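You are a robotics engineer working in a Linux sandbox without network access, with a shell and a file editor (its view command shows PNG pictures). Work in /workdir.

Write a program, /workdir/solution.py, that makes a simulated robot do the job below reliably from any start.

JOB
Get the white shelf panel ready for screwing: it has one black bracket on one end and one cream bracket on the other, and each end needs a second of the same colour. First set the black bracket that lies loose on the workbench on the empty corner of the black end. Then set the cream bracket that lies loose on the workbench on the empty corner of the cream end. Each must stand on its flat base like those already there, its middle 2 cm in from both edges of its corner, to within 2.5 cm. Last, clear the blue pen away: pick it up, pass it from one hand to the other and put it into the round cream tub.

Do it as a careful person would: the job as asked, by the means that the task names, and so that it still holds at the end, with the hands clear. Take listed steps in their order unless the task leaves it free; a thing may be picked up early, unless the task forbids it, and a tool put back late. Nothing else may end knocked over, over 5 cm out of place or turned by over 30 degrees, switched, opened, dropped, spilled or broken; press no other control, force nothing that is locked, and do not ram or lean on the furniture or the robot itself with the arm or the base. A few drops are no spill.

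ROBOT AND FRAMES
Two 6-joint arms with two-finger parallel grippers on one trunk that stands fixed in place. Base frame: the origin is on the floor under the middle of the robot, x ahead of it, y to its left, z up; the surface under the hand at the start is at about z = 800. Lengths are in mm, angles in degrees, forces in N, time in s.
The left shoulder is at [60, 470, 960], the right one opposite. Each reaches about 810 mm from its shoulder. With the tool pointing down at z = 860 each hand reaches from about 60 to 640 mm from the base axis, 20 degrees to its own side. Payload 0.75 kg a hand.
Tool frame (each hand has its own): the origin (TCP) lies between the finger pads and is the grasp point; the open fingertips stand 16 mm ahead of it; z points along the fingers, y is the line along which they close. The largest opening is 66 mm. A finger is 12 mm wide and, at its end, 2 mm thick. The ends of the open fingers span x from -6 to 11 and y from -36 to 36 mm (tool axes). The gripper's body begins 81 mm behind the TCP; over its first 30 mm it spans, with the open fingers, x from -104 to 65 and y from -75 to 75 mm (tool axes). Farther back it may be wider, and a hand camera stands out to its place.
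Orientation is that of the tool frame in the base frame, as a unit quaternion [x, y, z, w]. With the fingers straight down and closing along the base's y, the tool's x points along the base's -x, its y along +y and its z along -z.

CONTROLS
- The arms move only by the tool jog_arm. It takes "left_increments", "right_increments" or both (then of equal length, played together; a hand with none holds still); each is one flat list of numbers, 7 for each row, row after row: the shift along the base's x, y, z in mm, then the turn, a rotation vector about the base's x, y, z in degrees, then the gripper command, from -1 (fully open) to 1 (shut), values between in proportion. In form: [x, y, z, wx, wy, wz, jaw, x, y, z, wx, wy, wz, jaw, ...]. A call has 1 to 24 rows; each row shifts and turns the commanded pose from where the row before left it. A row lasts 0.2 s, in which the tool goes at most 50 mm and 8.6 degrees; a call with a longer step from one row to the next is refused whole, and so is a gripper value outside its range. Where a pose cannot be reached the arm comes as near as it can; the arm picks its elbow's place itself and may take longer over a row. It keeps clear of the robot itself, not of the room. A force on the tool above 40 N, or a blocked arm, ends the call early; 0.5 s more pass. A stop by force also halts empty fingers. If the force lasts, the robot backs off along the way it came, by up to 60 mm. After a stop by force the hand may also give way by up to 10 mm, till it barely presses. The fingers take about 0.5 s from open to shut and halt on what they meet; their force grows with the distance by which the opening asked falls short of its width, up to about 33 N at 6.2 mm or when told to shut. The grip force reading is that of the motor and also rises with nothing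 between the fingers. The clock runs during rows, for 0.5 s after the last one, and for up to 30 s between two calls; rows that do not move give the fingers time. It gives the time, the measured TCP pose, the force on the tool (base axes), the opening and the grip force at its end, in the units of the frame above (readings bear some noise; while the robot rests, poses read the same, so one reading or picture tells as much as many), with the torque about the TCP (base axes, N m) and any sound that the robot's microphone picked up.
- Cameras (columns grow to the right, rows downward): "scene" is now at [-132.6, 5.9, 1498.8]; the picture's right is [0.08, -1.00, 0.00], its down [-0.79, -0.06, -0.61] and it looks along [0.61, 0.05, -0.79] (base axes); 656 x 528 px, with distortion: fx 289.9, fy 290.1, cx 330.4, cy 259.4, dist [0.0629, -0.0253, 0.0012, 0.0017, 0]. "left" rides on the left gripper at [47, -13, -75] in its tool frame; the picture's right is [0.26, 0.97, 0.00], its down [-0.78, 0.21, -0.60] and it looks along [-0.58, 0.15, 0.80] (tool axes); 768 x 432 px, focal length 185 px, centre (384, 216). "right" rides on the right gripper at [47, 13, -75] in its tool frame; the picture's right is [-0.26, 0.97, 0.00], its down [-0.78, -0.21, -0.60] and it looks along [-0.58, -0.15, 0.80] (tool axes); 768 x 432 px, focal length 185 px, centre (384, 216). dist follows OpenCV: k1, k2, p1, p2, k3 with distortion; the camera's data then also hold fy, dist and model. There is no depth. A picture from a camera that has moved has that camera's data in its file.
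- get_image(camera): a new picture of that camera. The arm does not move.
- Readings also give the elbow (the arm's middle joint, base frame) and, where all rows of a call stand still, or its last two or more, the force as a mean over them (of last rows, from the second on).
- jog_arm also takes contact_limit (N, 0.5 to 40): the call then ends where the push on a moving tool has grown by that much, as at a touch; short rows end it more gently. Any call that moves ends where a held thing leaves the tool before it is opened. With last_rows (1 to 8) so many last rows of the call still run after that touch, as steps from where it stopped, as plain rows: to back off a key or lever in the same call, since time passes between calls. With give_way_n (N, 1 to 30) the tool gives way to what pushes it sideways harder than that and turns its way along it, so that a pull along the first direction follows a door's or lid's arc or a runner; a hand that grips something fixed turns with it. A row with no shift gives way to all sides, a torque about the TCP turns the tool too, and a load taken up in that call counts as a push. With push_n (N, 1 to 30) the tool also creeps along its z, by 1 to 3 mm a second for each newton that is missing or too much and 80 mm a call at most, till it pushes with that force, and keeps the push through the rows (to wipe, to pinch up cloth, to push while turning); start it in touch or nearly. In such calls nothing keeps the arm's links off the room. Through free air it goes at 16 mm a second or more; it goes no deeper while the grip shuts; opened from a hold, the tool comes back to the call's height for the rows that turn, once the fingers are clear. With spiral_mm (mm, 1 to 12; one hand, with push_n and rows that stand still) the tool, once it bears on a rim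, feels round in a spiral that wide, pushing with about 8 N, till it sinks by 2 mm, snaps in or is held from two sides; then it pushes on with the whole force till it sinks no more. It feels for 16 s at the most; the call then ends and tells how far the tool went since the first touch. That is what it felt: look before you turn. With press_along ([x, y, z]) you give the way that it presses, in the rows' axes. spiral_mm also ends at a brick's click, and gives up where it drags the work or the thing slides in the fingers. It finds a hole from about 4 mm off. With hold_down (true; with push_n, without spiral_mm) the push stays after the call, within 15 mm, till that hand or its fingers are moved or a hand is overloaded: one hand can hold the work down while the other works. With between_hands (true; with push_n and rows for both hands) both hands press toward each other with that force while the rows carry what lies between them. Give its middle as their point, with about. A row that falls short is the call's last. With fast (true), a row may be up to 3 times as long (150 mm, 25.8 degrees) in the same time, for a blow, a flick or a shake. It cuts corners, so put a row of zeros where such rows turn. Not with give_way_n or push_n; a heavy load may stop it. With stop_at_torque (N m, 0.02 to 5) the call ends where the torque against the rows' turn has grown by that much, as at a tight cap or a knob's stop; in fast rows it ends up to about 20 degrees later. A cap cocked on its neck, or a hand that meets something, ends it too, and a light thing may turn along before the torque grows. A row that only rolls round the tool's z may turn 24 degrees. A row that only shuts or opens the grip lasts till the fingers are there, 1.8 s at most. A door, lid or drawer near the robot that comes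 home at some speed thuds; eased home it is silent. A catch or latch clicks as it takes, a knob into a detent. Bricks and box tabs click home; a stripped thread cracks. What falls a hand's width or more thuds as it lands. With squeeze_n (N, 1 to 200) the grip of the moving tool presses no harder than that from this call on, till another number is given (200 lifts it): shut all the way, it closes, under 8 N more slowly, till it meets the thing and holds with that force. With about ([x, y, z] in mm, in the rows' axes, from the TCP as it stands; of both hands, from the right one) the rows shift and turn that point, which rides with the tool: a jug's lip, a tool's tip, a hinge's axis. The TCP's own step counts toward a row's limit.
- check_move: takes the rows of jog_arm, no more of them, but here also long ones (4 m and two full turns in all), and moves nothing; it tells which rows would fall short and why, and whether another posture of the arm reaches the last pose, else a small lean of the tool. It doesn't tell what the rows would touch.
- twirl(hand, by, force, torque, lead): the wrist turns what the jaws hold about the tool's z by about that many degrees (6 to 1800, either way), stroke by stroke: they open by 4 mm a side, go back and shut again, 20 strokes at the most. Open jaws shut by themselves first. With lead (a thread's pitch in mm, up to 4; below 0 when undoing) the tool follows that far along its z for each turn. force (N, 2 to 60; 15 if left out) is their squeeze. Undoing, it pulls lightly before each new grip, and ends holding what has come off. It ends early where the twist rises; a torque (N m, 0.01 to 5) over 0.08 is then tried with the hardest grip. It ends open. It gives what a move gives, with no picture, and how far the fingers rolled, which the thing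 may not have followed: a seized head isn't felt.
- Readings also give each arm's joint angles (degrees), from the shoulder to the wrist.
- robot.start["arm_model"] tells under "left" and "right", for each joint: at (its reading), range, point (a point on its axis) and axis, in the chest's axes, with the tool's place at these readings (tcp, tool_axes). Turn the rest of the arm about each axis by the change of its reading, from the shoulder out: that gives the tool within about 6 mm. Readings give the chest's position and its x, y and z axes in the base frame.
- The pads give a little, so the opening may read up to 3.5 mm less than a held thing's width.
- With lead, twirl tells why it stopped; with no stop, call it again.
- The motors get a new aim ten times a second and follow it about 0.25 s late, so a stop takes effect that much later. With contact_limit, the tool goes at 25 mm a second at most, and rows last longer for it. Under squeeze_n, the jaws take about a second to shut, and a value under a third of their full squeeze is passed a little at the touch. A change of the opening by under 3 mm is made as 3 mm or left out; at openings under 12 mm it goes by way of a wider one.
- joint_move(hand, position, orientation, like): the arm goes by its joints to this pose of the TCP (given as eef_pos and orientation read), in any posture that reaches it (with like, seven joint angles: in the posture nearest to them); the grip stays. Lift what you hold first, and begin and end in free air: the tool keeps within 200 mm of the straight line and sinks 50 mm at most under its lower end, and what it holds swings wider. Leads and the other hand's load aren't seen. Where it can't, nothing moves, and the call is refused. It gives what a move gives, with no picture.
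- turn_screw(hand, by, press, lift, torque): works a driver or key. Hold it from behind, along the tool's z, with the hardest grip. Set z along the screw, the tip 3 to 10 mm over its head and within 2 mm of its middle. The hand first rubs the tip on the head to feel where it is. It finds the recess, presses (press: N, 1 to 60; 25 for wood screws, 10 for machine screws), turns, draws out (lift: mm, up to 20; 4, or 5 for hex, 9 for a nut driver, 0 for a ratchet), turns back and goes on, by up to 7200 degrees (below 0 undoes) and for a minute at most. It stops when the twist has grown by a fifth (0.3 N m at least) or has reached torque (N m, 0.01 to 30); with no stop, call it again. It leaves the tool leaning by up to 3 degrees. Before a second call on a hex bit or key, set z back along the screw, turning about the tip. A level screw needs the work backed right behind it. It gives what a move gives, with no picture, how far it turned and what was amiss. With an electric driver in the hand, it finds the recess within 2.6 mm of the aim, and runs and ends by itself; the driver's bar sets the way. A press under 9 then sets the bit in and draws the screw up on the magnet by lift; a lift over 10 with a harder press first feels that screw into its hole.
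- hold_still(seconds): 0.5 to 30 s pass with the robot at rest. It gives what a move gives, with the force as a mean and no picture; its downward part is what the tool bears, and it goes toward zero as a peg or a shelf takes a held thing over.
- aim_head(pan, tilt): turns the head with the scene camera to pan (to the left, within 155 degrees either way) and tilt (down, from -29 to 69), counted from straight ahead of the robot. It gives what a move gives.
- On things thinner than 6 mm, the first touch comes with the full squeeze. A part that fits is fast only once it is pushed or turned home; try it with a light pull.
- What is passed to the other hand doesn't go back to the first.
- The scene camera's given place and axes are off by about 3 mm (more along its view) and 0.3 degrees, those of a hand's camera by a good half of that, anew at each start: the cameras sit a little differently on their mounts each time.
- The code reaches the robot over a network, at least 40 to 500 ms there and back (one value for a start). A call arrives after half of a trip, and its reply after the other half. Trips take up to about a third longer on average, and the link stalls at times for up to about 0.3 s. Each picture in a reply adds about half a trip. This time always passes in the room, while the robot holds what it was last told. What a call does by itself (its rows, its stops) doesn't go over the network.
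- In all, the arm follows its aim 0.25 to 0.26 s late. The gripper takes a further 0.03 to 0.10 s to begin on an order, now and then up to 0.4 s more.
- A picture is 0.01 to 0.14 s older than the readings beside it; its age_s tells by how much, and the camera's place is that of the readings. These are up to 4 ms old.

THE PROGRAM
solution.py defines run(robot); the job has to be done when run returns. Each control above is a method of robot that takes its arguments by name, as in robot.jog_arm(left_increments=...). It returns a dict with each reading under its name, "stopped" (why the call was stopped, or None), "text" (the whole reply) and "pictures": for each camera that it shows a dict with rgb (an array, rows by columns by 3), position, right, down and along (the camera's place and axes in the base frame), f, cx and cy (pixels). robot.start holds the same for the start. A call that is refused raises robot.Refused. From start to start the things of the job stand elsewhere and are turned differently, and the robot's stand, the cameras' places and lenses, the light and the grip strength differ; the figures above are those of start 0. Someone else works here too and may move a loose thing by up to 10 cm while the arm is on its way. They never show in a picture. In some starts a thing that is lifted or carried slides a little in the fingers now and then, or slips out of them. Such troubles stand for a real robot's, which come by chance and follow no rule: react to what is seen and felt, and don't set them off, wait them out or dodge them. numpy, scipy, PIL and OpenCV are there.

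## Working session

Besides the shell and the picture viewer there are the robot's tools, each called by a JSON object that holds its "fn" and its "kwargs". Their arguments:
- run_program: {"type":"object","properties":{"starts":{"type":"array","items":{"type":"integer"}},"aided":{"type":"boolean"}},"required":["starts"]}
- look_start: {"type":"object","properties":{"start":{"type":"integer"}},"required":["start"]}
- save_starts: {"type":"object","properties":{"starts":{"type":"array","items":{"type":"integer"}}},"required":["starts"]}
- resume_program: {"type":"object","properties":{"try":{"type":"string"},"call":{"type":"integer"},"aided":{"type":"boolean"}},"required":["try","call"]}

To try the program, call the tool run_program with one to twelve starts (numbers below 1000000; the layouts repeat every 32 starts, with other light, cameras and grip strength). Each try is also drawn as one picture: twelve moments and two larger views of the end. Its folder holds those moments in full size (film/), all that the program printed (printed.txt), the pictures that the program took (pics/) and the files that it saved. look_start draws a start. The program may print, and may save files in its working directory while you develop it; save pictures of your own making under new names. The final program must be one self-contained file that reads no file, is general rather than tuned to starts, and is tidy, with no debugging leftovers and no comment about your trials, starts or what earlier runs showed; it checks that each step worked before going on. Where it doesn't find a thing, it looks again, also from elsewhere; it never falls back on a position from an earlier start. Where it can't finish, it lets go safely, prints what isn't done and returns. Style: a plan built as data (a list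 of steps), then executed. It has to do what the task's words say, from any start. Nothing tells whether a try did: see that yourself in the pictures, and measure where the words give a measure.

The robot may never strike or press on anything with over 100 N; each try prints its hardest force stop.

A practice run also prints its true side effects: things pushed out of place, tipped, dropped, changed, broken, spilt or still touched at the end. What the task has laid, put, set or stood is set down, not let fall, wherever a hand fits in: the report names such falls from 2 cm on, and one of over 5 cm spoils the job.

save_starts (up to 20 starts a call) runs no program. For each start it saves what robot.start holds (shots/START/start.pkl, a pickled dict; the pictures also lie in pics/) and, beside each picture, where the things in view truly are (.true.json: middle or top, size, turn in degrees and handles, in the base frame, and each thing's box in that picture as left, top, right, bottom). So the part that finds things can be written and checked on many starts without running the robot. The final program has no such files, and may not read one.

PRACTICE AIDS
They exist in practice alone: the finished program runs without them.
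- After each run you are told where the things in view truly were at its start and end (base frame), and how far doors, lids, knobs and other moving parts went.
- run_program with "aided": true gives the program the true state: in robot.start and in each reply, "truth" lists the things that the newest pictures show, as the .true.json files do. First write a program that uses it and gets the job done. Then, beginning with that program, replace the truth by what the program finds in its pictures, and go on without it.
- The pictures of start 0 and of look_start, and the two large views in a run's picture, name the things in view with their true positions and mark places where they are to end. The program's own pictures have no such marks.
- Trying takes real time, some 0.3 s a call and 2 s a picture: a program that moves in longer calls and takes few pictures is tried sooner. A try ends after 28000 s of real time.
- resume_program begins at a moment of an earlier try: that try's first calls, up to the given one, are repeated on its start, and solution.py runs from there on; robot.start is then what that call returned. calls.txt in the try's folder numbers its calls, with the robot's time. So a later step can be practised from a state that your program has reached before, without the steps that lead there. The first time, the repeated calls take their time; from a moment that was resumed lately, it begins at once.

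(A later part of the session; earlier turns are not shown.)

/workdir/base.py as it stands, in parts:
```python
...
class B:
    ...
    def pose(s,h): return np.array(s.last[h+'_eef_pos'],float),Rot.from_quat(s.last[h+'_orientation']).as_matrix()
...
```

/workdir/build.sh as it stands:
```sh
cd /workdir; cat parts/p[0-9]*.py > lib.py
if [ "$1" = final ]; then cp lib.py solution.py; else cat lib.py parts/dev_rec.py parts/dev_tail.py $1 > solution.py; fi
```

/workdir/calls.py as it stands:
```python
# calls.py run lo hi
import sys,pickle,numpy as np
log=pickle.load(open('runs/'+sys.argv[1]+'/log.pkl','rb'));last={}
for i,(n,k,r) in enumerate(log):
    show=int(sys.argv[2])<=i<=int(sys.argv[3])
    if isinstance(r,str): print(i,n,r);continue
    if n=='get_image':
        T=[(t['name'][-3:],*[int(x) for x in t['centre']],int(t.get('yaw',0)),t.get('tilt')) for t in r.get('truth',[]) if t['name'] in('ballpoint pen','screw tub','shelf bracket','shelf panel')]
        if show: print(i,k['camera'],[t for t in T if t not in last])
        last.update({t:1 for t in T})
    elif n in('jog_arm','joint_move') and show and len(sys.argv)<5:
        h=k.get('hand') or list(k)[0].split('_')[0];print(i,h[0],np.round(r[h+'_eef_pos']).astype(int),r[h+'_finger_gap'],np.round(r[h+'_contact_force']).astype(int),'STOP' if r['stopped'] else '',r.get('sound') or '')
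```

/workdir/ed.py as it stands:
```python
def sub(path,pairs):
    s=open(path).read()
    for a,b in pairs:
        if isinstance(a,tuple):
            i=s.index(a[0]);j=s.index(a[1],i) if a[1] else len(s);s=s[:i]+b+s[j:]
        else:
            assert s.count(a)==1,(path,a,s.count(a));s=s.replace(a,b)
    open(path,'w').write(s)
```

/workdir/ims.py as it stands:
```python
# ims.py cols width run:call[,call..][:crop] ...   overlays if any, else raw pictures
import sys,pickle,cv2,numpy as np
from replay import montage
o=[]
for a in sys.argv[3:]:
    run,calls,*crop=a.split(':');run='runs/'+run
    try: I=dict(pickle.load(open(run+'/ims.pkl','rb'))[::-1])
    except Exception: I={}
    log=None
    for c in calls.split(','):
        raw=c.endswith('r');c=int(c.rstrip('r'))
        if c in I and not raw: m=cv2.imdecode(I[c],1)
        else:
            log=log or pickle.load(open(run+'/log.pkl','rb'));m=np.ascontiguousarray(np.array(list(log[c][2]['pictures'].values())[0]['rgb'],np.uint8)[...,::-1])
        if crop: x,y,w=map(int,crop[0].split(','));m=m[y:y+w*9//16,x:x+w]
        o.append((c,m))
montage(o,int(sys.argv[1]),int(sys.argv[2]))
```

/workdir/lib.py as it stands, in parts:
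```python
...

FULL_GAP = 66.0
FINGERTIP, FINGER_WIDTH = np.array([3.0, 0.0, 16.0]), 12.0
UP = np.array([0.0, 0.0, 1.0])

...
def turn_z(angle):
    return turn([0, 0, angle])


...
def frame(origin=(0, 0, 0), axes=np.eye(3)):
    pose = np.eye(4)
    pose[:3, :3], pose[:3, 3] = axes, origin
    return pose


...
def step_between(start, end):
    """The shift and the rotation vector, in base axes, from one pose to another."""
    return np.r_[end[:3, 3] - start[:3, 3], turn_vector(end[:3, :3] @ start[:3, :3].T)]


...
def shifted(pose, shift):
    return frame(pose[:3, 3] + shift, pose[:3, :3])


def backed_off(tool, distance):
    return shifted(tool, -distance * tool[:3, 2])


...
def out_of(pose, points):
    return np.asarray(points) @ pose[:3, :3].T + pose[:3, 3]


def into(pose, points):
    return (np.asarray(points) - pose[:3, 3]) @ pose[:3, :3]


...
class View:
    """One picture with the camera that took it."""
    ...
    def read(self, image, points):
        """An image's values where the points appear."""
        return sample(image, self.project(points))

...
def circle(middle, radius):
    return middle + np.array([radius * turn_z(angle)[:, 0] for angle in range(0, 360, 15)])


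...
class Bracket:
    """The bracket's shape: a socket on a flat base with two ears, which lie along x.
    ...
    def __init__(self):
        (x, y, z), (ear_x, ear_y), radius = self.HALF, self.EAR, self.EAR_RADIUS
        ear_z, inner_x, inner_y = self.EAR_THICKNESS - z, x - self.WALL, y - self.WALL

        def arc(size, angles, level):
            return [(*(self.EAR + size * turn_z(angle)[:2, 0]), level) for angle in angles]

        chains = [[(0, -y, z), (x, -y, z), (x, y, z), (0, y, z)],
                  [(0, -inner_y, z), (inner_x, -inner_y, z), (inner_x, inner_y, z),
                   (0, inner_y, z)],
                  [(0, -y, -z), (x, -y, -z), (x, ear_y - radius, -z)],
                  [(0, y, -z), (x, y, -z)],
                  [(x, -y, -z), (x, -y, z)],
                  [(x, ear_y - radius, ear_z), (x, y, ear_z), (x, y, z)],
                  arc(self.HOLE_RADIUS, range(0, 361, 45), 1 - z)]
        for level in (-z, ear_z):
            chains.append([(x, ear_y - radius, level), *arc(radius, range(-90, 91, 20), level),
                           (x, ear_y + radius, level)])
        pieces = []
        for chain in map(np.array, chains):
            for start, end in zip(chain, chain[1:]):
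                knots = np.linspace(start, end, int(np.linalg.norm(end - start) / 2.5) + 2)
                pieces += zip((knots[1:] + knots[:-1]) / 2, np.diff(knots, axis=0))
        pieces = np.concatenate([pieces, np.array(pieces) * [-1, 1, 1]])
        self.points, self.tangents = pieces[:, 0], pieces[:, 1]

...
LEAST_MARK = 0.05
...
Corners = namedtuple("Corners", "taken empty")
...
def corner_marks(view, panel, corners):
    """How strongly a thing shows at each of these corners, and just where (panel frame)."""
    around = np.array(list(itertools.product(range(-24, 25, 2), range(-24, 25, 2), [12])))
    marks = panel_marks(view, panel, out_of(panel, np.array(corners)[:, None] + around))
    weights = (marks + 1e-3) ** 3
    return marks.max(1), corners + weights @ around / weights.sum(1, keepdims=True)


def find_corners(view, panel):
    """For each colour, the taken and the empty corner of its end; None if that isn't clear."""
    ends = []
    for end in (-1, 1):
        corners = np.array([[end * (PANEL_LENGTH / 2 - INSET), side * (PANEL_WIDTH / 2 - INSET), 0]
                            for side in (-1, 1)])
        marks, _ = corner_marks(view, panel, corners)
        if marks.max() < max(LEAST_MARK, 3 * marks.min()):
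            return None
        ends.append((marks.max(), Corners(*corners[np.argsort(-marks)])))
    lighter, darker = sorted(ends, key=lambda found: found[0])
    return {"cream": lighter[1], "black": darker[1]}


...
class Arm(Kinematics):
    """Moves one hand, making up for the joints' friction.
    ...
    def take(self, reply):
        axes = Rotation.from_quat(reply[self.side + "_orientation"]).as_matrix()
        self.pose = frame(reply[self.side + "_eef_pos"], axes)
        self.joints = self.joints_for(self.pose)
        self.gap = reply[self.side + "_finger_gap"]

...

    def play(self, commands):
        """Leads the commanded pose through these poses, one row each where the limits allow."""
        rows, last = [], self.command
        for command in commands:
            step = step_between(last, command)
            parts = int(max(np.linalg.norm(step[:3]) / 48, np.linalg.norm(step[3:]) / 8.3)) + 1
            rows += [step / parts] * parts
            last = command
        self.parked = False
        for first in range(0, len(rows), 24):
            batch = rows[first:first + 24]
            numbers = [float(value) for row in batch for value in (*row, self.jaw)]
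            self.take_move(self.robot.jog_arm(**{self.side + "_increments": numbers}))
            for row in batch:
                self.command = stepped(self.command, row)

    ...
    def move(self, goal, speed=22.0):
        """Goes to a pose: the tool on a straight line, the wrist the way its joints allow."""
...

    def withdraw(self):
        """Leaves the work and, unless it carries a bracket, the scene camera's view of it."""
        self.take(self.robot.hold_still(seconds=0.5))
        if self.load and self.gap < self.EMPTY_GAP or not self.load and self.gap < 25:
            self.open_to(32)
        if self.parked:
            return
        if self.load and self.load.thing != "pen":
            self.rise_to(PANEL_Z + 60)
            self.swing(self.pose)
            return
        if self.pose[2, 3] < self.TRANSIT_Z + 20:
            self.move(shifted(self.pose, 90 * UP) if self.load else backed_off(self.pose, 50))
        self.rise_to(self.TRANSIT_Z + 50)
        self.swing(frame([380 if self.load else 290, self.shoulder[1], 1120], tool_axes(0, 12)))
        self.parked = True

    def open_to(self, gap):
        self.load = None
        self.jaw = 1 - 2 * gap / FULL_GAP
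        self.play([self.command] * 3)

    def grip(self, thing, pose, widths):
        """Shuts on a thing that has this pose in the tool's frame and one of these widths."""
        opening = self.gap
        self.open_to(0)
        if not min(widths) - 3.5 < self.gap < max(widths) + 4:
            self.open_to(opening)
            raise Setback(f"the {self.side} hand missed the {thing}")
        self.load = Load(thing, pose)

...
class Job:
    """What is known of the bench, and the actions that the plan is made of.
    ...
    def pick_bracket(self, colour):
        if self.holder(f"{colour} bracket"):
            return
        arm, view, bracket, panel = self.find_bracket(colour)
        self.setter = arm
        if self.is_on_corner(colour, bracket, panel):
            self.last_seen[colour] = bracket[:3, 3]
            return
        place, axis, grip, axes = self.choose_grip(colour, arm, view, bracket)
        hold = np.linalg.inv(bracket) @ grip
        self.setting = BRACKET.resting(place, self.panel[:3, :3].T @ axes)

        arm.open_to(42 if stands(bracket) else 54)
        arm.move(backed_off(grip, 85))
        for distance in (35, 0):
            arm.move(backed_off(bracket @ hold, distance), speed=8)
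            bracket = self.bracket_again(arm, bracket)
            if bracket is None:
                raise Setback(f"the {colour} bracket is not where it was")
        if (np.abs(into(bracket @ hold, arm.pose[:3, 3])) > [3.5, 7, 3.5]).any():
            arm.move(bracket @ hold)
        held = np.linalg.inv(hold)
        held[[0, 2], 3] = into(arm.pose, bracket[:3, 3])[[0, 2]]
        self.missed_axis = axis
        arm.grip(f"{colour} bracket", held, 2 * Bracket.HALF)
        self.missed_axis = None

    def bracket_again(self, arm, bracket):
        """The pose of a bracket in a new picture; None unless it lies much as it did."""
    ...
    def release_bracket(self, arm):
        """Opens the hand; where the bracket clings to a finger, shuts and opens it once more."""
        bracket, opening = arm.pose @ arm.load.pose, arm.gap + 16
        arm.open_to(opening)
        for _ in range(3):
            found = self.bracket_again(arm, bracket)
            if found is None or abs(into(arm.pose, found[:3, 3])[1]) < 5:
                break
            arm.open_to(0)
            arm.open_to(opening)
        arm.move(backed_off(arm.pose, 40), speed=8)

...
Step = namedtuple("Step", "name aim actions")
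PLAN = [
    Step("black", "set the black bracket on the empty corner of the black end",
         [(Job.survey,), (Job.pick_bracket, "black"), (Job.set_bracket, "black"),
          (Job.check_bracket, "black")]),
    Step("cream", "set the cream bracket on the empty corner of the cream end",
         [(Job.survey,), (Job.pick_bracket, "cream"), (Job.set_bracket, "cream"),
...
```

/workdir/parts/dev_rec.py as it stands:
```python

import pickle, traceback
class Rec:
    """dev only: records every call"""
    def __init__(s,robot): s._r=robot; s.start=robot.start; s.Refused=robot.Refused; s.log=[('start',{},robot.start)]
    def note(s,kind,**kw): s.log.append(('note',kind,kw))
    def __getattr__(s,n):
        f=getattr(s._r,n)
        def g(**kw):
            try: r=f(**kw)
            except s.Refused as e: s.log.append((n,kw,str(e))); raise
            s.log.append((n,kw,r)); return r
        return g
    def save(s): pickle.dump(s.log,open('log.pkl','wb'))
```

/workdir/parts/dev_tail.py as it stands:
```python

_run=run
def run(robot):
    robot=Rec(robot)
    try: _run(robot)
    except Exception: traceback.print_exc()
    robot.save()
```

```bash
cd /workdir && python - <<'E'
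from ed import sub
sub('parts/p2c_bracket.py',[('''def find_corners(view, panel):''','''def brightness_at(view, panel, mark):
    """How bright the darkest patch of a bracket's size is at a mark (panel frame)."""
    around = np.array(list(itertools.product(range(-8, 9, 2), range(-8, 9, 2), [0])))
    patch = np.concatenate([circle(mark, radius) for radius in (4, 8, 11)])
    return view.read(view.rgb[..., 0], out_of(panel, around[:, None] + patch)).mean(1).min()


def find_corners(view, panel):'''),
('''        marks, _ = corner_marks(view, panel, corners)
        if marks.max() < max(LEAST_MARK, 3 * marks.min()):
            return None
        ends.append((marks.max(), Corners(*corners[np.argsort(-marks)])))
    lighter, darker = sorted(ends, key=lambda found: found[0])
    return {"cream": lighter[1], "black": darker[1]}
''','''        strengths, marks = corner_marks(view, panel, corners)
        if strengths.max() < max(LEAST_MARK, 3 * strengths.min()):
            return None
        ends.append((brightness_at(view, panel, marks[strengths.argmax()]),
                     Corners(*corners[np.argsort(-strengths)])))
    (dark, black_end), (light, cream_end) = sorted(ends, key=lambda found: found[0])
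    return {"black": black_end, "cream": cream_end} if light > 1.35 * dark else None
'''),
('''        (x, y, z), (ear_x, ear_y), radius = self.HALF, self.EAR, self.EAR_RADIUS''','''        (x, y, z), ear_y, radius = self.HALF, self.EAR[1], self.EAR_RADIUS''')])
E
sh build.sh; python - <<'E'
import pickle,numpy as np
from lib import *
n=0;S=[]
for src,pic,p in pickle.load(open('tmp/overviews.pkl','rb')):
    v=View(pic);c=find_corners(v,p)
    e={k:(out_of(p,x.empty)-p[:3,3])[:2] for k,x in c.items()}
    ok=np.linalg.norm(e['black']-[75,-144])<10 and np.linalg.norm(e['cream']-[-75,144])<10;n+=ok
    s,_=corner_marks(v,p,np.array([c['black'].taken,c['cream'].taken,c['black'].empty,c['cream'].empty]));S.append(s)
    if not ok or s[0]<s[1]: print(src,ok)
S=np.array(S);print(n,S.min(0).round(3),S.max(0).round(3))
log=pickle.load(open('runs/017_start78/log.pkl','rb'));print([t for t in log[6][2]['truth'] if 'bracket' in t['name']][:2])
E
cut -c1-130 runs/017_start78/rep.txt | sed -n '12,75p'
```

```text
runs/011_start18/log.pkl True
runs/017_start114/log.pkl True
runs/017_start74/log.pkl True
runs/017_start80/log.pkl True
139 [0.446 0.253 0.    0.   ] [1.572 0.912 0.189 0.003]
[{'name': 'shelf bracket', 'centre': [390.0, -316.0, 809.0], 'size': [41.0, 19.0, 19.0], 'yaw': 171.0, 'tilt': 0, 'foot_top_z': [800.0, 819.0]}, {'name': 'shelf bracket', 'centre': [453.0, 90.0, 809.0], 'size': [41.0, 19.0, 19.0], 'yaw': -90.0, 'tilt': 0, 'foot_top_z': [800.0, 819.0]}]
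42 panel_close_up n 17 rot [ -0.8  -0.6 -45.2]
53 touch_down [10.8  7.3  5.8  3.7  1.  -0.3 -2.7 -3.3 -3.4] xy [-1.2  1.3]
55 panel_close_up n 19 rot [ -1.1  -0.5 -45.3]
55 fit_bracket sup 105 black up=1 yaw -85 d [-4.  -0.6 -0.3] err [-3. -2. -3.]
59 panel_close_up n 26 rot [ -1.   -0.5 -45.4]
59 fit_bracket sup 129 black up=1 yaw -85 d [-3.1 -1.2 -1.5] err [-2. -2. -4.]
64 corner_marks 1.26 [-8.6 -2.4]
67 corner_marks 1.26 [-8.3 -2.4]
71 fit_bracket sup 141 cream up=1 yaw 91 d [-13.3  10.2  -1.7] err [-10.   6.  -1.]
74 fit_bracket sup 132 cream up=1 yaw 92 d [ 6.3  0.7 -0.7] err [-4.  7. -0.]
74 cheapest the cream bracket -2.8
79 fit_bracket sup 135 cream up=1 yaw 89 d [ 2.5  0.5 -0.5] err [-1.  7. -1.]
81 fit_bracket sup 126 cream up=1 yaw 89 d [ 3.1  0.4 -0.3] err [ 2.  8. -1.]
82 grip left gap 18.7 held [ 3.  -0.  10.3] q [ 43.  46.  65.  -0.  69. 132.] tilt 0
85 panel_close_up n 21 rot [  0.5  -0.  -43.4]
98 touch_down [12.9 11.9  9.9  7.1  5.8  2.9  1.3 -0.3 -3.  -3.  -3.3] xy [ 1.2 -0. ]
100 panel_close_up n 17 rot [  0.7   0.  -44. ]
100 fit_bracket sup 64 cream up=1 yaw 79 d [ 7.4  0.8 -2.6] err [ 4. 11. -6.]
103 panel_close_up n 16 rot [  0.8   0.1 -44.2]
103 fit_bracket sup 65 cream up=1 yaw 78 d [ 6.9 -0.2 -1.5] err [ 3. 11. -4.]
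106 panel_close_up n 17 rot [  0.6   0.1 -44.3]
106 fit_bracket sup 61 cream up=1 yaw 78 d [ 6.8 -0.5 -1.1] err [ 3. 11. -4.]
112 panel_close_up n 28 rot [  0.8   0.1 -43.5]
112 fit_bracket sup 20 cream up=0 yaw 63 d [14.9 14.4  4.9] err [ -0.  12. -59.]
117 corner_marks 0.00 [0. 0.]
117 >>> Setback: the cream bracket does not show on its corner
121 corner_marks 1.14 [-8.3 -3.1]
124 panel_close_up n 40 rot [ -2.7   5.1 -43.7]
124 fit_bracket sup 28 black up=0 yaw -42 d [18.7  3.1  0.9] err [-32. -32.   8.]
131 panel_close_up n 28 rot [ -1.    3.9 -43.6]
131 fit_bracket sup 94 cream up=0 yaw 92 d [-21.4  12.1   2.5] err [-10.   5.  -0.]
134 panel_close_up n 40 rot [  0.2   1.2 -42.3]
134 fit_bracket sup 64 cream up=0 yaw 91 d [7.4 2.2 0.7] err [-3.  7. -2.]
134 cheapest the cream bracket 9.0
139 fit_bracket sup 50 cream up=0 yaw 96 d [  8.5 -11.2   0.6] err [ 6. -4. -1.]
141 fit_bracket sup 76 cream up=0 yaw 91 d [2.8 2.5 4.8] err [ 8. -1.  3.]
143 grip left gap 18.3 held [ 4.5  0.  14.2] q [ 33.  23. 116.  57.  34.  77.] tilt 35
157 touch_down [ 9.1  6.2  5.7  1.9 -0.8 -2.1 -3.5 -4.6 -4.7] xy [1.  0.5]
159 panel_close_up n 9 rot [  0.7   1.9 -40.7]
159 fit_bracket sup 26 cream up=0 yaw 162 d [-18.4   3.7  -2.2] err [ 9. 18.  6.]
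163 panel_close_up n 7 rot [  2.7   1.3 -41. ]
163 fit_bracket sup 67 cream up=1 yaw 168 d [-16.1   6.6 -12.4] err [11. 21. -5.]
163 >>> Setback: the cream bracket is not on its corner yet
170 corner_marks 1.16 [-8.1 -2.9]
173 panel_close_up n 19 rot [ -0.7   3.2 -43.8]
173 fit_bracket sup 74 cream up=1 yaw 157 d [-30.8  -8.9 -14.8] err [ -4.   6. -14.]
176 panel_close_up n 18 rot [ -0.    3.1 -43.4]
176 fit_bracket sup 79 cream up=1 yaw 160 d [ 10.1  -3.4 -12.2] err [  4.   8. -12.]
176 cheapest the cream bracket 2.4
180 panel_close_up n 13 rot [ -1.7   4.2 -42.5]
180 fit_bracket sup 84 cream up=1 yaw 162 d [12.5  2.3 -9.3] err [ 14.  13. -15.]
182 panel_close_up n 12 rot [ -1.1   4.  -42.3]
182 fit_bracket sup 80 black up=1 yaw 161 d [ 4.7 -1.3 -3.1] err [10. 13. -8.]
183 grip left gap 18.3 held [ 2.3  0.  14.6] q [ 64.  48.  61. -17.  58.  53.] tilt 20
187 panel_close_up n 18 rot [  1.8   0.5 -43.7]
200 touch_down [12.9 11.1  8.9  7.8  5.4  2.9  1.3  0.  -2.  -2.  -2.1] xy [ 0.5 -0.8]
202 panel_close_up n 18 rot [  2.2   1.  -44. ]
202 fit_bracket sup 48 cream up=1 yaw -112 d [ 4.1  4.3 -3.6] err [ 4. 16. -3.]
206 panel_close_up n 25 rot [  1.4   0.7 -44. ]
206 fit_bracket sup 60 cream up=1 yaw -109 d [-1.   4.5 -5.3] err [-2. 16. -5.]
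211 corner_marks 0.40 [-5.4 -3.2]
214 corner_marks 0.40 [-5.6 -3.5]
214 corner_marks 1.20 [-7.5 -3.1]
214 find_tub sup 44 [618.6 155.9 800.1] err [6. 1. 0.]
```

```bash
cd /workdir; python calls.py 017_start78 80 125 | cut -c1-150 | awk 'NR<8 || NR>16'; python ims.py 3 512 017_start78:81r,85r,100r,103r,106r,112r:280,120,200
```

```text
80 l [451 101 818] 42.1 [ 4 -6  4]  
81 left []
82 l [451 101 817] 18.7 [ 11 -12   9]  
83 l [450 103 844] 18.7 [-1  0 -8]  
84 l [319 136 851] 18.7 [ 12 -15  -3]  
85 left [('ket', 316, 124, 843, -106, 1)]
86 l [308 113 852] 18.3 [-8 14  0]  
96 l [311 112 828] 18.3 [ 3 -4 11]  
97 l [311 111 828] 18.3 [ 4 -6 16]  
98 l [311 112 827] 18.3 [ 2 -2  4]  
99 l [310 113 828] 34.3 [ 3 -3  4]  
100 left [('ket', 452, -185, 819, 97, 0), ('ket', 314, 99, 820, -105, 1), ('ket', 241, 41, 819, -90, 0), ('nel', 381, -42, 805, -45, 0), ('ket', 528, 
101 l [310 113 828] 18.3 [ 1 -4  4]  
102 l [310 113 828] 34.3 [ 2 -3  3]  
103 left [('ket', 314, 98, 820, -105, 1), ('nel', 382, -42, 805, -45, 0), ('ket', 528, -129, 819, -135, 0)]
104 l [310 113 828] 18.3 [ 4 -5  5]  
105 l [310 113 828] 34.3 [ 2 -3  3]  
106 left [('ket', 314, 98, 820, -106, 1)]
107 l [310 113 828] 18.3 [ 3 -6  5]  
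108 l [310 113 828] 34.3 [ 2 -3  3]  
109 l [309 114 869] 34.3 [-2  1 -9]  
110 l [310 113 871] 50.3 [ 5 -6 -5]  
111 l [312 128 887] 50.3 [ 11 -15  -3]  
112 left [('ket', 325, 112, 881, -105, 2)]
114 l [312 131 936] 50.3 [-1  1 -9]  
115 l [ 311  131 1050] 50.3 [  0   2 -10]  
116 l [ 294  469 1117] 50.3 [10 -2  9]  
117 scene [('ket', 361, 144, 812, -88, 132)]
121 scene []
122 l [ 294  469 1116] 50.3 [11 -2  8]  
123 l [310 109 997] 50.3 [-11  16  -7]  
124 left []
```

View /workdir/tmp/a.png

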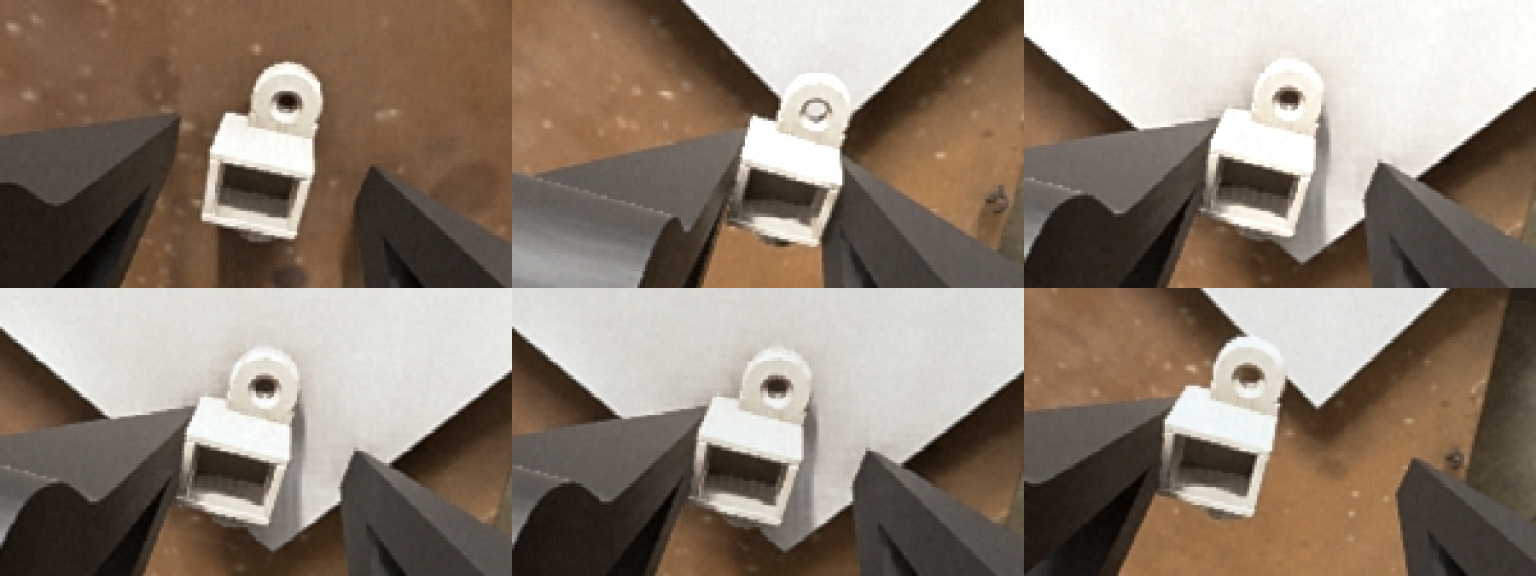

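```bash
cd /workdir && cat > parts/inj4.py <<'E'

# dev: provoke clinging
def _exp(arm, thing, pose, widths):
    R=arm.robot._r;arm.robot=R;rng=np.random.default_rng(int(abs(arm.pose[0,3])*10));rec=[]
    def truth():
        T=[t for t in R.get_image(camera=arm.side)['truth'] if t['name']=='shelf bracket']
        t=min(T,key=lambda t:np.linalg.norm(np.array(t['centre'])-arm.pose[:3,3]))
        return np.array(t['centre']),t['tilt']
    def shut(n):
        arm.jaw=1.;arm.take(R.jog_arm(**{arm.side+'_increments':[0,0,0,0,0,0,1.]*3},squeeze_n=n))
    base=arm.pose.copy();z0=pose[2,3];ys=[];log=[]
    try:
      for k in range(150):
        sq=(200,200,10)[k%3];dz=rng.uniform(-3,4)
        off=frame([rng.uniform(-3,3),rng.uniform(-2,2),dz+z0-13],turn_z(rng.uniform(-3,3)))
        arm.move(base@off);shut(sq);gap=arm.gap;arm.open_to(42)
        c,tilt=truth();p=into(arm.pose,c);ys.append(p[1])
        cling=len(ys)>2 and abs(p[1]-np.median(ys))>6
        rec.append((sq,gap,*p,cling))
        if cling:
            s=f'k{k} sq{sq} gap{gap} p{p.round(1)}:'
            low=arm.pose.copy();arm.move(shifted(low,10*UP))
            for w in range(6):
                c2,t2=truth();s+=f' {c2[2]-c[2]:.0f}/{t2}'
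                if c2[2]-c[2]<1 and t2<3: break
                arm.take(R.hold_still(seconds=3))
            arm.move(shifted(low,22*UP));s+=' |'
            for w in range(6):
                c2,t2=truth();s+=f' {c2[2]-c[2]:.0f}/{t2}'
                if c2[2]-c[2]<1 and t2<3: break
                arm.take(R.hold_still(seconds=3))
            log.append(s)
            if c2[2]-c[2]>=1 or t2>3: break
            arm.open_to(60);arm.move(low);shut(10);arm.open_to(42)
        elif tilt>10: log.append(f'k{k} tipped');break
    except Setback as e: log.append(str(e))
    pickle.dump(rec,open('rec.pkl','wb'));print(len(rec),'\n'.join(log[:8]))
    raise SystemError
Arm.grip=_exp
PLAN[:]=[Step('c','c',[(Job.survey,),(Job.pick_bracket,'cream')])]
def run(robot):
    try: _run(Rec(robot))
    except SystemError: pass
E
sh build.sh parts/inj4.py && python -c "import solution"
```

```text
(no output)
```

{"fn": "run_program", "kwargs": {"starts": [78,18], "aided": true}}

```text
start 78: the program ran to its end; ended at 1075 s after 655 calls; force stops 0; side effects: none; picture: runs/018_start78/film.png
truly, at the start (base frame, mm): shelf bracket middle [390.0, -316.0, 809.0], turned 171.0 degrees; shelf panel face top [382.0, -43.0, 810.0], turned -45.0 degrees; shelf bracket middle [453.0, 90.0, 809.0], turned -90.0 degrees; ballpoint pen middle [324.0, -177.0, 804.0], turned 95.0 degrees; screw tub middle [613.0, 155.0, 843.0], turned -177.0 degrees; shelf bracket middle [242.0, 41.0, 819.0], turned -90.0 degrees; shelf panel middle [382.0, -43.0, 805.0], turned -45.0 degrees; shelf bracket middle [529.0, -129.0, 819.0], turned -135.0 degrees; crumpled paper wipe middle [435.0, 357.0, 812.0], its own corners [[419.0, 405.0, 808.0], [402.0, 300.0, 805.0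], [475.0, 311.0, 813.0], [450.0, 418.0, 815.0]], 67% lying open
truly, at the end (base frame, mm): shelf bracket middle [390.0, -316.0, 809.0], turned 171.0 degrees; shelf panel face top [382.0, -43.0, 810.0], turned -45.0 degrees; shelf bracket middle [387.0, 107.0, 809.0], turned -127.0 degrees; ballpoint pen middle [324.0, -177.0, 804.0], turned 95.0 degrees; screw tub middle [613.0, 155.0, 843.0], turned -177.0 degrees; drill shaving middle [255.0, 150.0, 803.0], turned 126.0 degrees; shelf bracket middle [242.0, 41.0, 819.0], turned -90.0 degrees; shelf panel middle [382.0, -43.0, 805.0], turned -45.0 degrees; crumpled paper wipe middle [435.0, 357.0, 812.0], its own corners [[419.0, 405.0, 808.0], [402.0, 300.0, 805.0], [475.0, 311.0, 813.0], [450.0, 418.0, 815.0]], 67% lying open; steel pincers middle [443.0, 392.0, 805.0], turned -155.0 degrees; pincers handle middle [448.0, 406.0, 804.0], turned to -0.0 degrees (shut 0.0, open 30.0); marking gauge strip middle [556.0, 396.0, 804.0], turned -102.0 degrees; shelf bracket middle [529.0, -129.0, 819.0], turned -135.0 degrees; small spray bottle middle [705.0, 90.0, 851.0], turned 110.0 degrees; sprayer collar middle [705.0, 90.0, 898.0], turned 110.0 degrees; spray button middle [705.0, 90.0, 915.0], slid to -0.0 (shut 0.0, open 4.0)
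truly, parts that move: pincers handle turns from 0 (shut) to 30 (open) degrees: -0 at the start, -0 to -0 on the way, -0 at the end; spray button slides from 0 (shut) to 4 (open) mm: -0 at the start, -0 to -0 on the way, -0 at the end
Setback: the cream bracket is not where it was
150 k38 sq10 gap0.0 p[31.8 -8.3 12.8]: 0/0 | 0/0
k76 sq200 gap0.0 p[45.  -5.1 13.1]: 0/0 | 0/0

start 18: the program ran to its end; ended at 1079 s after 780 calls; force stops 0; side effects: none; picture: runs/018_start18/film.png
truly, at the start (base frame, mm): shelf bracket middle [428.0, -360.0, 809.0], turned -161.0 degrees; shelf panel face top [432.0, -93.0, 810.0], turned -45.0 degrees; shelf bracket middle [503.0, 40.0, 809.0], turned -90.0 degrees; ballpoint pen middle [374.0, -227.0, 804.0], turned 95.0 degrees; screw tub middle [706.0, 129.0, 843.0], turned 169.0 degrees; shelf bracket middle [292.0, -9.0, 819.0], turned -90.0 degrees; shelf panel middle [432.0, -93.0, 805.0], turned -45.0 degrees; shelf bracket middle [579.0, -179.0, 819.0], turned -135.0 degrees; crumpled paper wipe middle [485.0, 308.0, 812.0], its own corners [[469.0, 355.0, 808.0], [452.0, 250.0, 805.0], [525.0, 261.0, 813.0], [500.0, 368.0, 815.0]], 67% lying open
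truly, at the end (base frame, mm): shelf bracket middle [428.0, -360.0, 809.0], turned -161.0 degrees; shelf panel face top [432.0, -93.0, 810.0], turned -45.0 degrees; shelf bracket middle [508.0, 14.0, 809.0], turned -57.0 degrees; ballpoint pen middle [374.0, -227.0, 804.0], turned 95.0 degrees; screw tub middle [706.0, 129.0, 843.0], turned 169.0 degrees; shelf panel middle [432.0, -93.0, 805.0], turned -45.0 degrees; shelf bracket middle [292.0, -9.0, 819.0], turned -90.0 degrees; shelf bracket middle [579.0, -179.0, 819.0], turned -135.0 degrees; small spray bottle middle [755.0, 41.0, 851.0], turned 110.0 degrees; crumpled paper wipe middle [485.0, 308.0, 812.0], its own corners [[469.0, 355.0, 808.0], [452.0, 250.0, 805.0], [525.0, 261.0, 813.0], [500.0, 368.0, 815.0]], 67% lying open; sprayer collar middle [755.0, 41.0, 898.0], turned 110.0 degrees; spray button middle [755.0, 41.0, 915.0], slid to -0.0 (shut 0.0, open 4.0); steel pincers middle [493.0, 342.0, 805.0], turned -155.0 degrees; tape measure middle [721.0, -144.0, 818.0], turned 50.0 degrees; pincers handle middle [498.0, 356.0, 804.0], turned to -0.0 degrees (shut 0.0, open 30.0); marking gauge strip middle [606.0, 346.0, 804.0], turned -102.0 degrees
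truly, parts that move: pincers handle turns from 0 (shut) to 30 (open) degrees: -0 at the start, -0 to -0 on the way, -0 at the end; spray button slides from 0 (shut) to 4 (open) mm: -0 at the start, -0 to -0 on the way, -0 at the end
150 k53 sq10 gap0.0 p[ 16.5 -19.7  25.1]: -1/0 | -1/0
k54 sq200 gap0.0 p[20.4 -7.3 29. ]: 0/0 | 0/0
k56 sq10 gap0.3 p[22.9 -6.4 27.3]: 0/0 | 0/0
k57 sq200 gap0.0 p[22.7 -5.2 28.8]: 0/0 | 0/0
k58 sq200 gap0.0 p[21.5 -4.3 33.7]: 0/0 | 0/0
k60 sq200 gap0.0 p[17.7 -5.8 29.1]: 0/0 | 0/0
k61 sq200 gap0.0 p[20.3 -4.1 28.4]: 0/0 | 0/0
k63 sq200 gap0.0 p[24.8 -4.2 26.6]: 0/0 | 0/0
```

```bash
cd /workdir && python - <<'E'
import pickle,numpy as np
for s in (78,18):
    r=np.array(pickle.load(open(f'runs/018_start{s}/rec.pkl','rb')),float);ok=r[:,1]>14
    print(s,ok.sum(),[(q,np.unique(r[ok&(r[:,0]==q),1],return_counts=True)) for q in(200,10)]);print(r[:16,2].round(0))
E
python - <<'E'
s=open('/workdir/parts/inj4.py').read()
s=s.replace("        return np.array(t['centre']),t['tilt']\n","        arm.B=frame(t['centre'],turn_z(t['yaw']))\n        return np.array(t['centre']),t['tilt']\n")
s=s.replace("    try:\n      for k","    truth();shut(10);arm.open_to(42);truth();B0=arm.B;H=np.linalg.inv(B0)@arm.pose\n    try:\n      for k")
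s=s.replace("turn_z(rng.uniform(-3,3)))","turn_z(rng.uniform(-4,4)+np.clip(step_between(B0,arm.B)[5]*.5,-4,4)))\n        arm.B[2,3]=B0[2,3];base=arm.B@H;off[1,3]+=np.clip((B0-arm.B)[:3,3]@base[:3,1]*.5,-3,3)")
s=s.replace("range(150)","range(180)")
open('/workdir/parts/inj4.py','w').write(s)
E
cd /workdir; sh build.sh parts/inj4.py && python -c "import solution"; grep -h "grip .* gap 1[5-9]" runs/01[1-7]*/rep.txt | awk '{print $5}' | sort | uniq -c | tr '\n' ' '; grep -A6 "grip" runs/012_start18/rep.txt | head -12 | cut -c1-140
```

```text
78 32 [(200, (array([17.9, 18.3, 18.7]), array([ 1, 11,  9]))), (10, (array([17.9, 18.7, 19.1]), array([1, 4, 6])))]
[ 7.  8. 15. 14. 15. 14. 12. 13. 10. 15. 15. 16. 13. 15. 13. 16.]
18 53 [(200, (array([17.8, 18.1, 18.4, 18.6]), array([ 3,  9, 20,  4]))), (10, (array([18.6, 18.9]), array([8, 9])))]
[ 2.  6.  4.  1.  9.  8.  3.  3.  6.  8.  1. 13.  7. 11.  6.  7.]
      1 17.9       1 18.0       5 18.1      16 18.2      29 18.3      34 18.4      15 18.5      12 18.6       5 18.7 38 grip right gap 18.4 held [ 3.  -0.  11.7] q [14. 33. 89. -0. 58. -2.] tilt 0
42 panel_close_up n 19 rot [  0.6   0.2 -46.5]
53 touch_down [11.6 10.   8.   5.7  4.3  1.9  0.2 -1.  -1.2] xy [0.2 0.9]
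58 panel_close_up n 31 rot [ -2.2   4.7 -47.4]
58 fit_bracket sup 16 cream up=0 yaw -137 d [-12.2 -16.4   0.6] err [ -2.   4. -54.]
63 corner_marks 0.00 [0. 0.]
63 >>> Setback: the black bracket does not show on its corner
--
88 grip right gap 43.2 held [ 3.6 -0.  15.8] q [ 33.  26. 101.   0.  52.  21.] tilt 1
88 >>> Setback: the right hand missed the black bracket
99 panel_close_up n 40 rot [  1.9  -0.1 -46.5]
99 fit_bracket sup 101 black up=1 yaw 14 d [-3.4 10.2 -1.8] err [-0.  6. -1.]
```

{"fn": "run_program", "kwargs": {"starts": [78,110], "aided": true}}

```text
start 78: the program ran to its end; ended at 684 s after 397 calls; force stops 2, the hardest at 40 N; side effects: spare bracket tipped; picture: runs/019_start78/film.png
truly, at the start (base frame, mm): shelf bracket middle [390.0, -316.0, 809.0], turned 171.0 degrees; shelf panel face top [382.0, -43.0, 810.0], turned -45.0 degrees; shelf bracket middle [453.0, 90.0, 809.0], turned -90.0 degrees; ballpoint pen middle [324.0, -177.0, 804.0], turned 95.0 degrees; screw tub middle [613.0, 155.0, 843.0], turned -177.0 degrees; shelf bracket middle [242.0, 41.0, 819.0], turned -90.0 degrees; shelf panel middle [382.0, -43.0, 805.0], turned -45.0 degrees; shelf bracket middle [529.0, -129.0, 819.0], turned -135.0 degrees; crumpled paper wipe middle [435.0, 357.0, 812.0], its own corners [[419.0, 405.0, 808.0], [402.0, 300.0, 805.0], [475.0, 311.0, 813.0], [450.0, 418.0, 815.0]], 67% lying open
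truly, at the end (base frame, mm): shelf bracket middle [390.0, -316.0, 809.0], turned 171.0 degrees; shelf panel face top [381.0, -44.0, 810.0], turned -45.0 degrees; shelf bracket middle [422.0, 80.0, 809.0], turned -117.0 degrees; ballpoint pen middle [324.0, -177.0, 804.0], turned 95.0 degrees; screw tub middle [613.0, 155.0, 843.0], turned -177.0 degrees; drill shaving middle [255.0, 150.0, 803.0], turned 126.0 degrees; shelf bracket middle [242.0, 40.0, 819.0], turned -90.0 degrees; shelf panel middle [381.0, -44.0, 805.0], turned -45.0 degrees; crumpled paper wipe middle [435.0, 357.0, 812.0], its own corners [[419.0, 405.0, 808.0], [402.0, 300.0, 805.0], [475.0, 311.0, 813.0], [450.0, 418.0, 815.0]], 67% lying open; shelf bracket middle [529.0, -129.0, 819.0], turned -135.0 degrees; steel pincers middle [443.0, 392.0, 805.0], turned -155.0 degrees; pincers handle middle [448.0, 406.0, 804.0], turned to -0.0 degrees (shut 0.0, open 30.0); small spray bottle middle [705.0, 90.0, 851.0], turned 110.0 degrees; sprayer collar middle [705.0, 90.0, 898.0], turned 110.0 degrees; spray button middle [705.0, 90.0, 915.0], slid to -0.0 (shut 0.0, open 4.0); marking gauge strip middle [556.0, 396.0, 804.0], turned -102.0 degrees
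truly, parts that move: pincers handle turns from 0 (shut) to 30 (open) degrees: -0 at the start, -0 to -0 on the way, -0 at the end; spray button slides from 0 (shut) to 4 (open) mm: -0 at the start, -0 to -0 on the way, -0 at the end
Setback: the cream bracket is not where it was
74 k15 sq200 gap18.3 p[ 12.5 -11.6   8.1]: 9/1 9/1 9/1 9/1 -1/0 | -1/0
k24 sq200 gap18.3 p[10.6  9.3  9.1]: 0/0 | 0/0
k59 sq10 gap0.0 p[ 18.1 -10.1  26.2]: 0/0 | 0/0
k73 sq200 gap18.3 p[ 12.1 -11.9  17.1]: 27/1 27/1 27/2 27/2 27/2 -1/90 | -1/90 -1/90 -1/90 -1/90 -1/90 -1/90

start 110: the program ran to its end; ended at 1320 s after 971 calls; force stops 0; side effects: none; picture: runs/019_start110/film.png
truly, at the start (base frame, mm): shelf bracket middle [390.0, -316.0, 809.0], turned 171.0 degrees; shelf panel face top [382.0, -43.0, 810.0], turned -45.0 degrees; shelf bracket middle [453.0, 90.0, 809.0], turned -90.0 degrees; ballpoint pen middle [324.0, -177.0, 804.0], turned 95.0 degrees; screw tub middle [613.0, 155.0, 843.0], turned -177.0 degrees; shelf bracket middle [242.0, 41.0, 819.0], turned -90.0 degrees; shelf panel middle [382.0, -43.0, 805.0], turned -45.0 degrees; shelf bracket middle [529.0, -129.0, 819.0], turned -135.0 degrees; crumpled paper wipe middle [435.0, 357.0, 812.0], its own corners [[419.0, 405.0, 808.0], [402.0, 300.0, 805.0], [475.0, 311.0, 813.0], [450.0, 418.0, 815.0]], 67% lying open; wrist loop middle [669.0, -166.0, 803.0]; tape measure middle [671.0, -94.0, 818.0], turned 50.0 degrees; long drawer board middle [626.0, -504.0, 885.0], turned -6.0 degrees; long drawer board middle [626.0, -502.0, 875.0], turned -6.0 degrees; long drawer board middle [628.0, -503.0, 865.0], turned -6.0 degrees; steel pincers middle [443.0, 392.0, 805.0], turned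 -155.0 degrees; long drawer board middle [627.0, -499.0, 855.0], turned -6.0 degrees
truly, at the end (base frame, mm): shelf bracket middle [390.0, -316.0, 809.0], turned 171.0 degrees; shelf panel face top [382.0, -43.0, 810.0], turned -45.0 degrees; shelf bracket middle [463.0, 127.0, 809.0], turned -96.0 degrees; ballpoint pen middle [324.0, -177.0, 804.0], turned 95.0 degrees; screw tub middle [613.0, 155.0, 843.0], turned -177.0 degrees; shelf panel middle [382.0, -43.0, 805.0], turned -45.0 degrees; drill shaving middle [255.0, 150.0, 803.0], turned 126.0 degrees; crumpled paper wipe middle [435.0, 357.0, 812.0], its own corners [[419.0, 405.0, 808.0], [402.0, 300.0, 805.0], [475.0, 311.0, 813.0], [450.0, 418.0, 815.0]], 67% lying open; shelf bracket middle [242.0, 41.0, 819.0], turned -90.0 degrees; small spray bottle middle [705.0, 90.0, 851.0], turned 110.0 degrees; sprayer collar middle [705.0, 90.0, 898.0], turned 110.0 degrees; spray button middle [705.0, 90.0, 915.0], slid to -0.0 (shut 0.0, open 4.0); shelf bracket middle [529.0, -129.0, 819.0], turned -135.0 degrees; steel pincers middle [443.0, 392.0, 805.0], turned -155.0 degrees; pincers handle middle [448.0, 406.0, 804.0], turned to -0.0 degrees (shut 0.0, open 30.0); marking gauge strip middle [556.0, 396.0, 804.0], turned -102.0 degrees
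truly, parts that move: pincers handle turns from 0 (shut) to 30 (open) degrees: -0 at the start, -0 to -0 on the way, -0 at the end; spray button slides from 0 (shut) to 4 (open) mm: -0 at the start, -0 to -0 on the way, -0 at the end
180 k15 sq200 gap18.4 p[11.2 -9.9 12.7]: 9/2 9/2 9/2 9/2 -1/0 | -1/0
k31 sq200 gap18.6 p[ 11.9 -10.   10.4]: 9/2 9/2 9/2 9/2 9/2 9/2 | 21/2 -1/0
k33 sq200 gap18.5 p[11.7 -8.9 15. ]: 0/0 | 0/0
k37 sq200 gap18.4 p[ 9.8 12.7 12.6]: 9/6 10/6 10/6 10/6 10/6 10/6 | 22/6 -2/0
k46 sq200 gap18.5 p[11.6 -9.6 10.2]: 9/1 9/2 9/2 9/2 9/2 9/2 | 22/2 22/2 -1/0
k60 sq200 gap18.5 p[ 11.2 -10.3  12.6]: 11/1 12/1 12/1 12/1 12/1 12/1 | 23/1 -1/0
k61 sq200 gap0.0 p[-13.4   8.1  12.3]: 0/0 | 0/0
k72 sq200 gap18.1 p[10.2 12.7 14.2]: -1/0 | -1/0
```

```bash
cd /workdir && python - <<'E'
import pickle,numpy as np
for s in (78,110):
    r=np.array(pickle.load(open(f'runs/019_start{s}/rec.pkl','rb')),float);r=r[r[:,1]>14]
    for q in (200,10):
        a=r[r[:,0]==q];print(s,q,len(a),int(a[:,5].sum()),np.percentile(a[:,1],[0,10,50,100]))
E
```

```text
78 200 50 3 [18.3 18.3 18.3 18.7]
78 10 23 0 [18.7 18.7 19.1 38.6]
110 200 119 13 [18.1 18.2 18.4 18.7]
110 10 60 0 [18.7 18.8 19.  19.4]
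```

```bash
cd /workdir && python - <<'E'
from ed import sub
sub('parts/p1_base.py',[('''FULL_GAP = 66.0
''','''FULL_GAP = 66.0
GENTLE_SQUEEZE, FULL_SQUEEZE = 10.0, 200.0  # in N; a hard grip bites into a bracket's thin wall
''')])
sub('parts/p3_arm.py',[('def play(self, commands):','def play(self, commands, **options):'),
('''self.robot.jog_arm(**{self.side + "_increments": numbers}))''','''self.robot.jog_arm(**{self.side + "_increments": numbers}, **options))'''),
('''        self.take(self.robot.hold_still(seconds=0.5))
''','''        self.rest(0.5)
'''),
('''    def withdraw(self):''','''    def rest(self, seconds):
        self.take(self.robot.hold_still(seconds=seconds))

    def withdraw(self):'''),
('def open_to(self, gap):','def open_to(self, gap, **options):'),
('self.play([self.command] * 3)','self.play([self.command] * 3, **options)'),
('def grip(self, thing, pose, widths):','def grip(self, thing, pose, widths, squeeze=FULL_SQUEEZE):'),
('''        self.open_to(0)
''','''        self.open_to(0, squeeze_n=squeeze)
''')])
sub('parts/p5_job.py',[('held, 2 * Bracket.HALF)','held, 2 * Bracket.HALF, GENTLE_SQUEEZE)'),
(('''        """Opens the hand; where''','''        arm.move(backed_off(arm.pose, 40), speed=8)'''),
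'''        """Opens the hand; a bracket that clings to a finger gets to slide off where it belongs."""
        bracket = arm.pose @ arm.load.pose
        arm.open_to(arm.gap + 16)
        found = self.bracket_again(arm, bracket)
        if found is not None and abs(into(arm.pose, found[:3, 3])[1]) > 5:
            arm.move(shifted(arm.pose, 6 * UP))
            arm.rest(30)
''')])
E
sh build.sh; python lint.py; grep -A12 "def release_bracket" lib.py; for r in 82 74 114; do grep -B2 ">>>" runs/017_start$r/rep.txt | cut -c1-140; python calls.py 017_start$r 0 400 t | grep -o "('pen[^)]*)" | head -2 | tr '\n' ' '; done
```

```text
unused def run
[] 1535
    def release_bracket(self, arm):
        """Opens the hand; a bracket that clings to a finger gets to slide off where it belongs."""
        bracket = arm.pose @ arm.load.pose
        arm.open_to(arm.gap + 16)
        found = self.bracket_again(arm, bracket)
        if found is not None and abs(into(arm.pose, found[:3, 3])[1]) > 5:
            arm.move(shifted(arm.pose, 6 * UP))
            arm.rest(30)
        arm.move(backed_off(arm.pose, 40), speed=8)

    def check_bracket(self, colour):
        """Looks at the bracket that was just set down, close by and then in the overview."""
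        arm, corner = self.setter, self.corners[colour].empty
96 fit_pen x [ 3.4  1.4  0.1 -0.   0.   0.1] res 0.2 ends [[1, 1]] err [-3.  6.  0.]
98 fit_pen unseen
98 >>> Setback: the pen is not in sight
('pen', 374, -227, 804, 95, 90) ('pen', 392, -296, 805, -84, 90) 101 fit_pen x [2.6 7.2 0.2 0.  0.  0.1] res 0.5 ends [[1, 1]] err [-1. -6.  1.]
103 fit_pen unseen
103 >>> Setback: the pen is not in sight
('pen', 324, -227, 804, 95, 90) ('pen', 339, -287, 804, 96, 90) 127 fit_pen x [ 0.6  2.  -2.4 -0.   0.7  1.6] res 0.5 ends [[1, 0], [1, 0]] err [14.  8.  4.]
129 fit_pen x [ -0.1 -15.5   0.3  -0.   -1.7  -8. ] res 4.0 ends [[1, 0]] err [4. 7. 1.]
129 >>> Setback: the pen is not where it was
('pen', 374, -227, 804, 95, 90) ('pen', 380, -28, 955, -79, 38) 
```

```bash
cd /workdir && python ims.py 2 600 017_start114:125,127,129,129r:190,0,420; grep -A8 "^12[0-3] fit_pen" runs/017_start114/rep.txt | cut -c1-120 | head -9
```

```text
123 fit_pen x [-4.5 16.7 -4.8  0.  -2.3 11.2] res 1.4 ends [[1, 0], [1, 0]] err [13.  6.  5.]
127 fit_pen x [ 0.6  2.  -2.4 -0.   0.7  1.6] res 0.5 ends [[1, 0], [1, 0]] err [14.  8.  4.]
129 fit_pen x [ -0.1 -15.5   0.3  -0.   -1.7  -8. ] res 4.0 ends [[1, 0]] err [4. 7. 1.]
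129 >>> Setback: the pen is not where it was
147 fit_pen x [-4.8 17.7 -6.8 -0.  -1.3 11.9] res 1.5 ends [[1, 0], [1, 0]] err [13.  8.  5.]
151 fit_pen x [ 0.4 -1.2 -0.4  0.  -0.7 -0.2] res 0.4 ends [[1, 0], [1, 0]] err [13.  9.  4.]
153 fit_pen x [  0.1 -11.4   0.2  -0.   -1.4  -6.1] res 3.0 ends [[1, 0]] err [6. 8. 2.]
155 fit_pen x [ 0.1  3.4 -0.2  0.   0.3  1.8] res 1.2 ends [[1, 0]] err [8. 8. 2.]
156 grip left gap 9.9 held [25.   0.  38.4] q [  41.   21.  105.  106.   45. -130.] tilt 75
```

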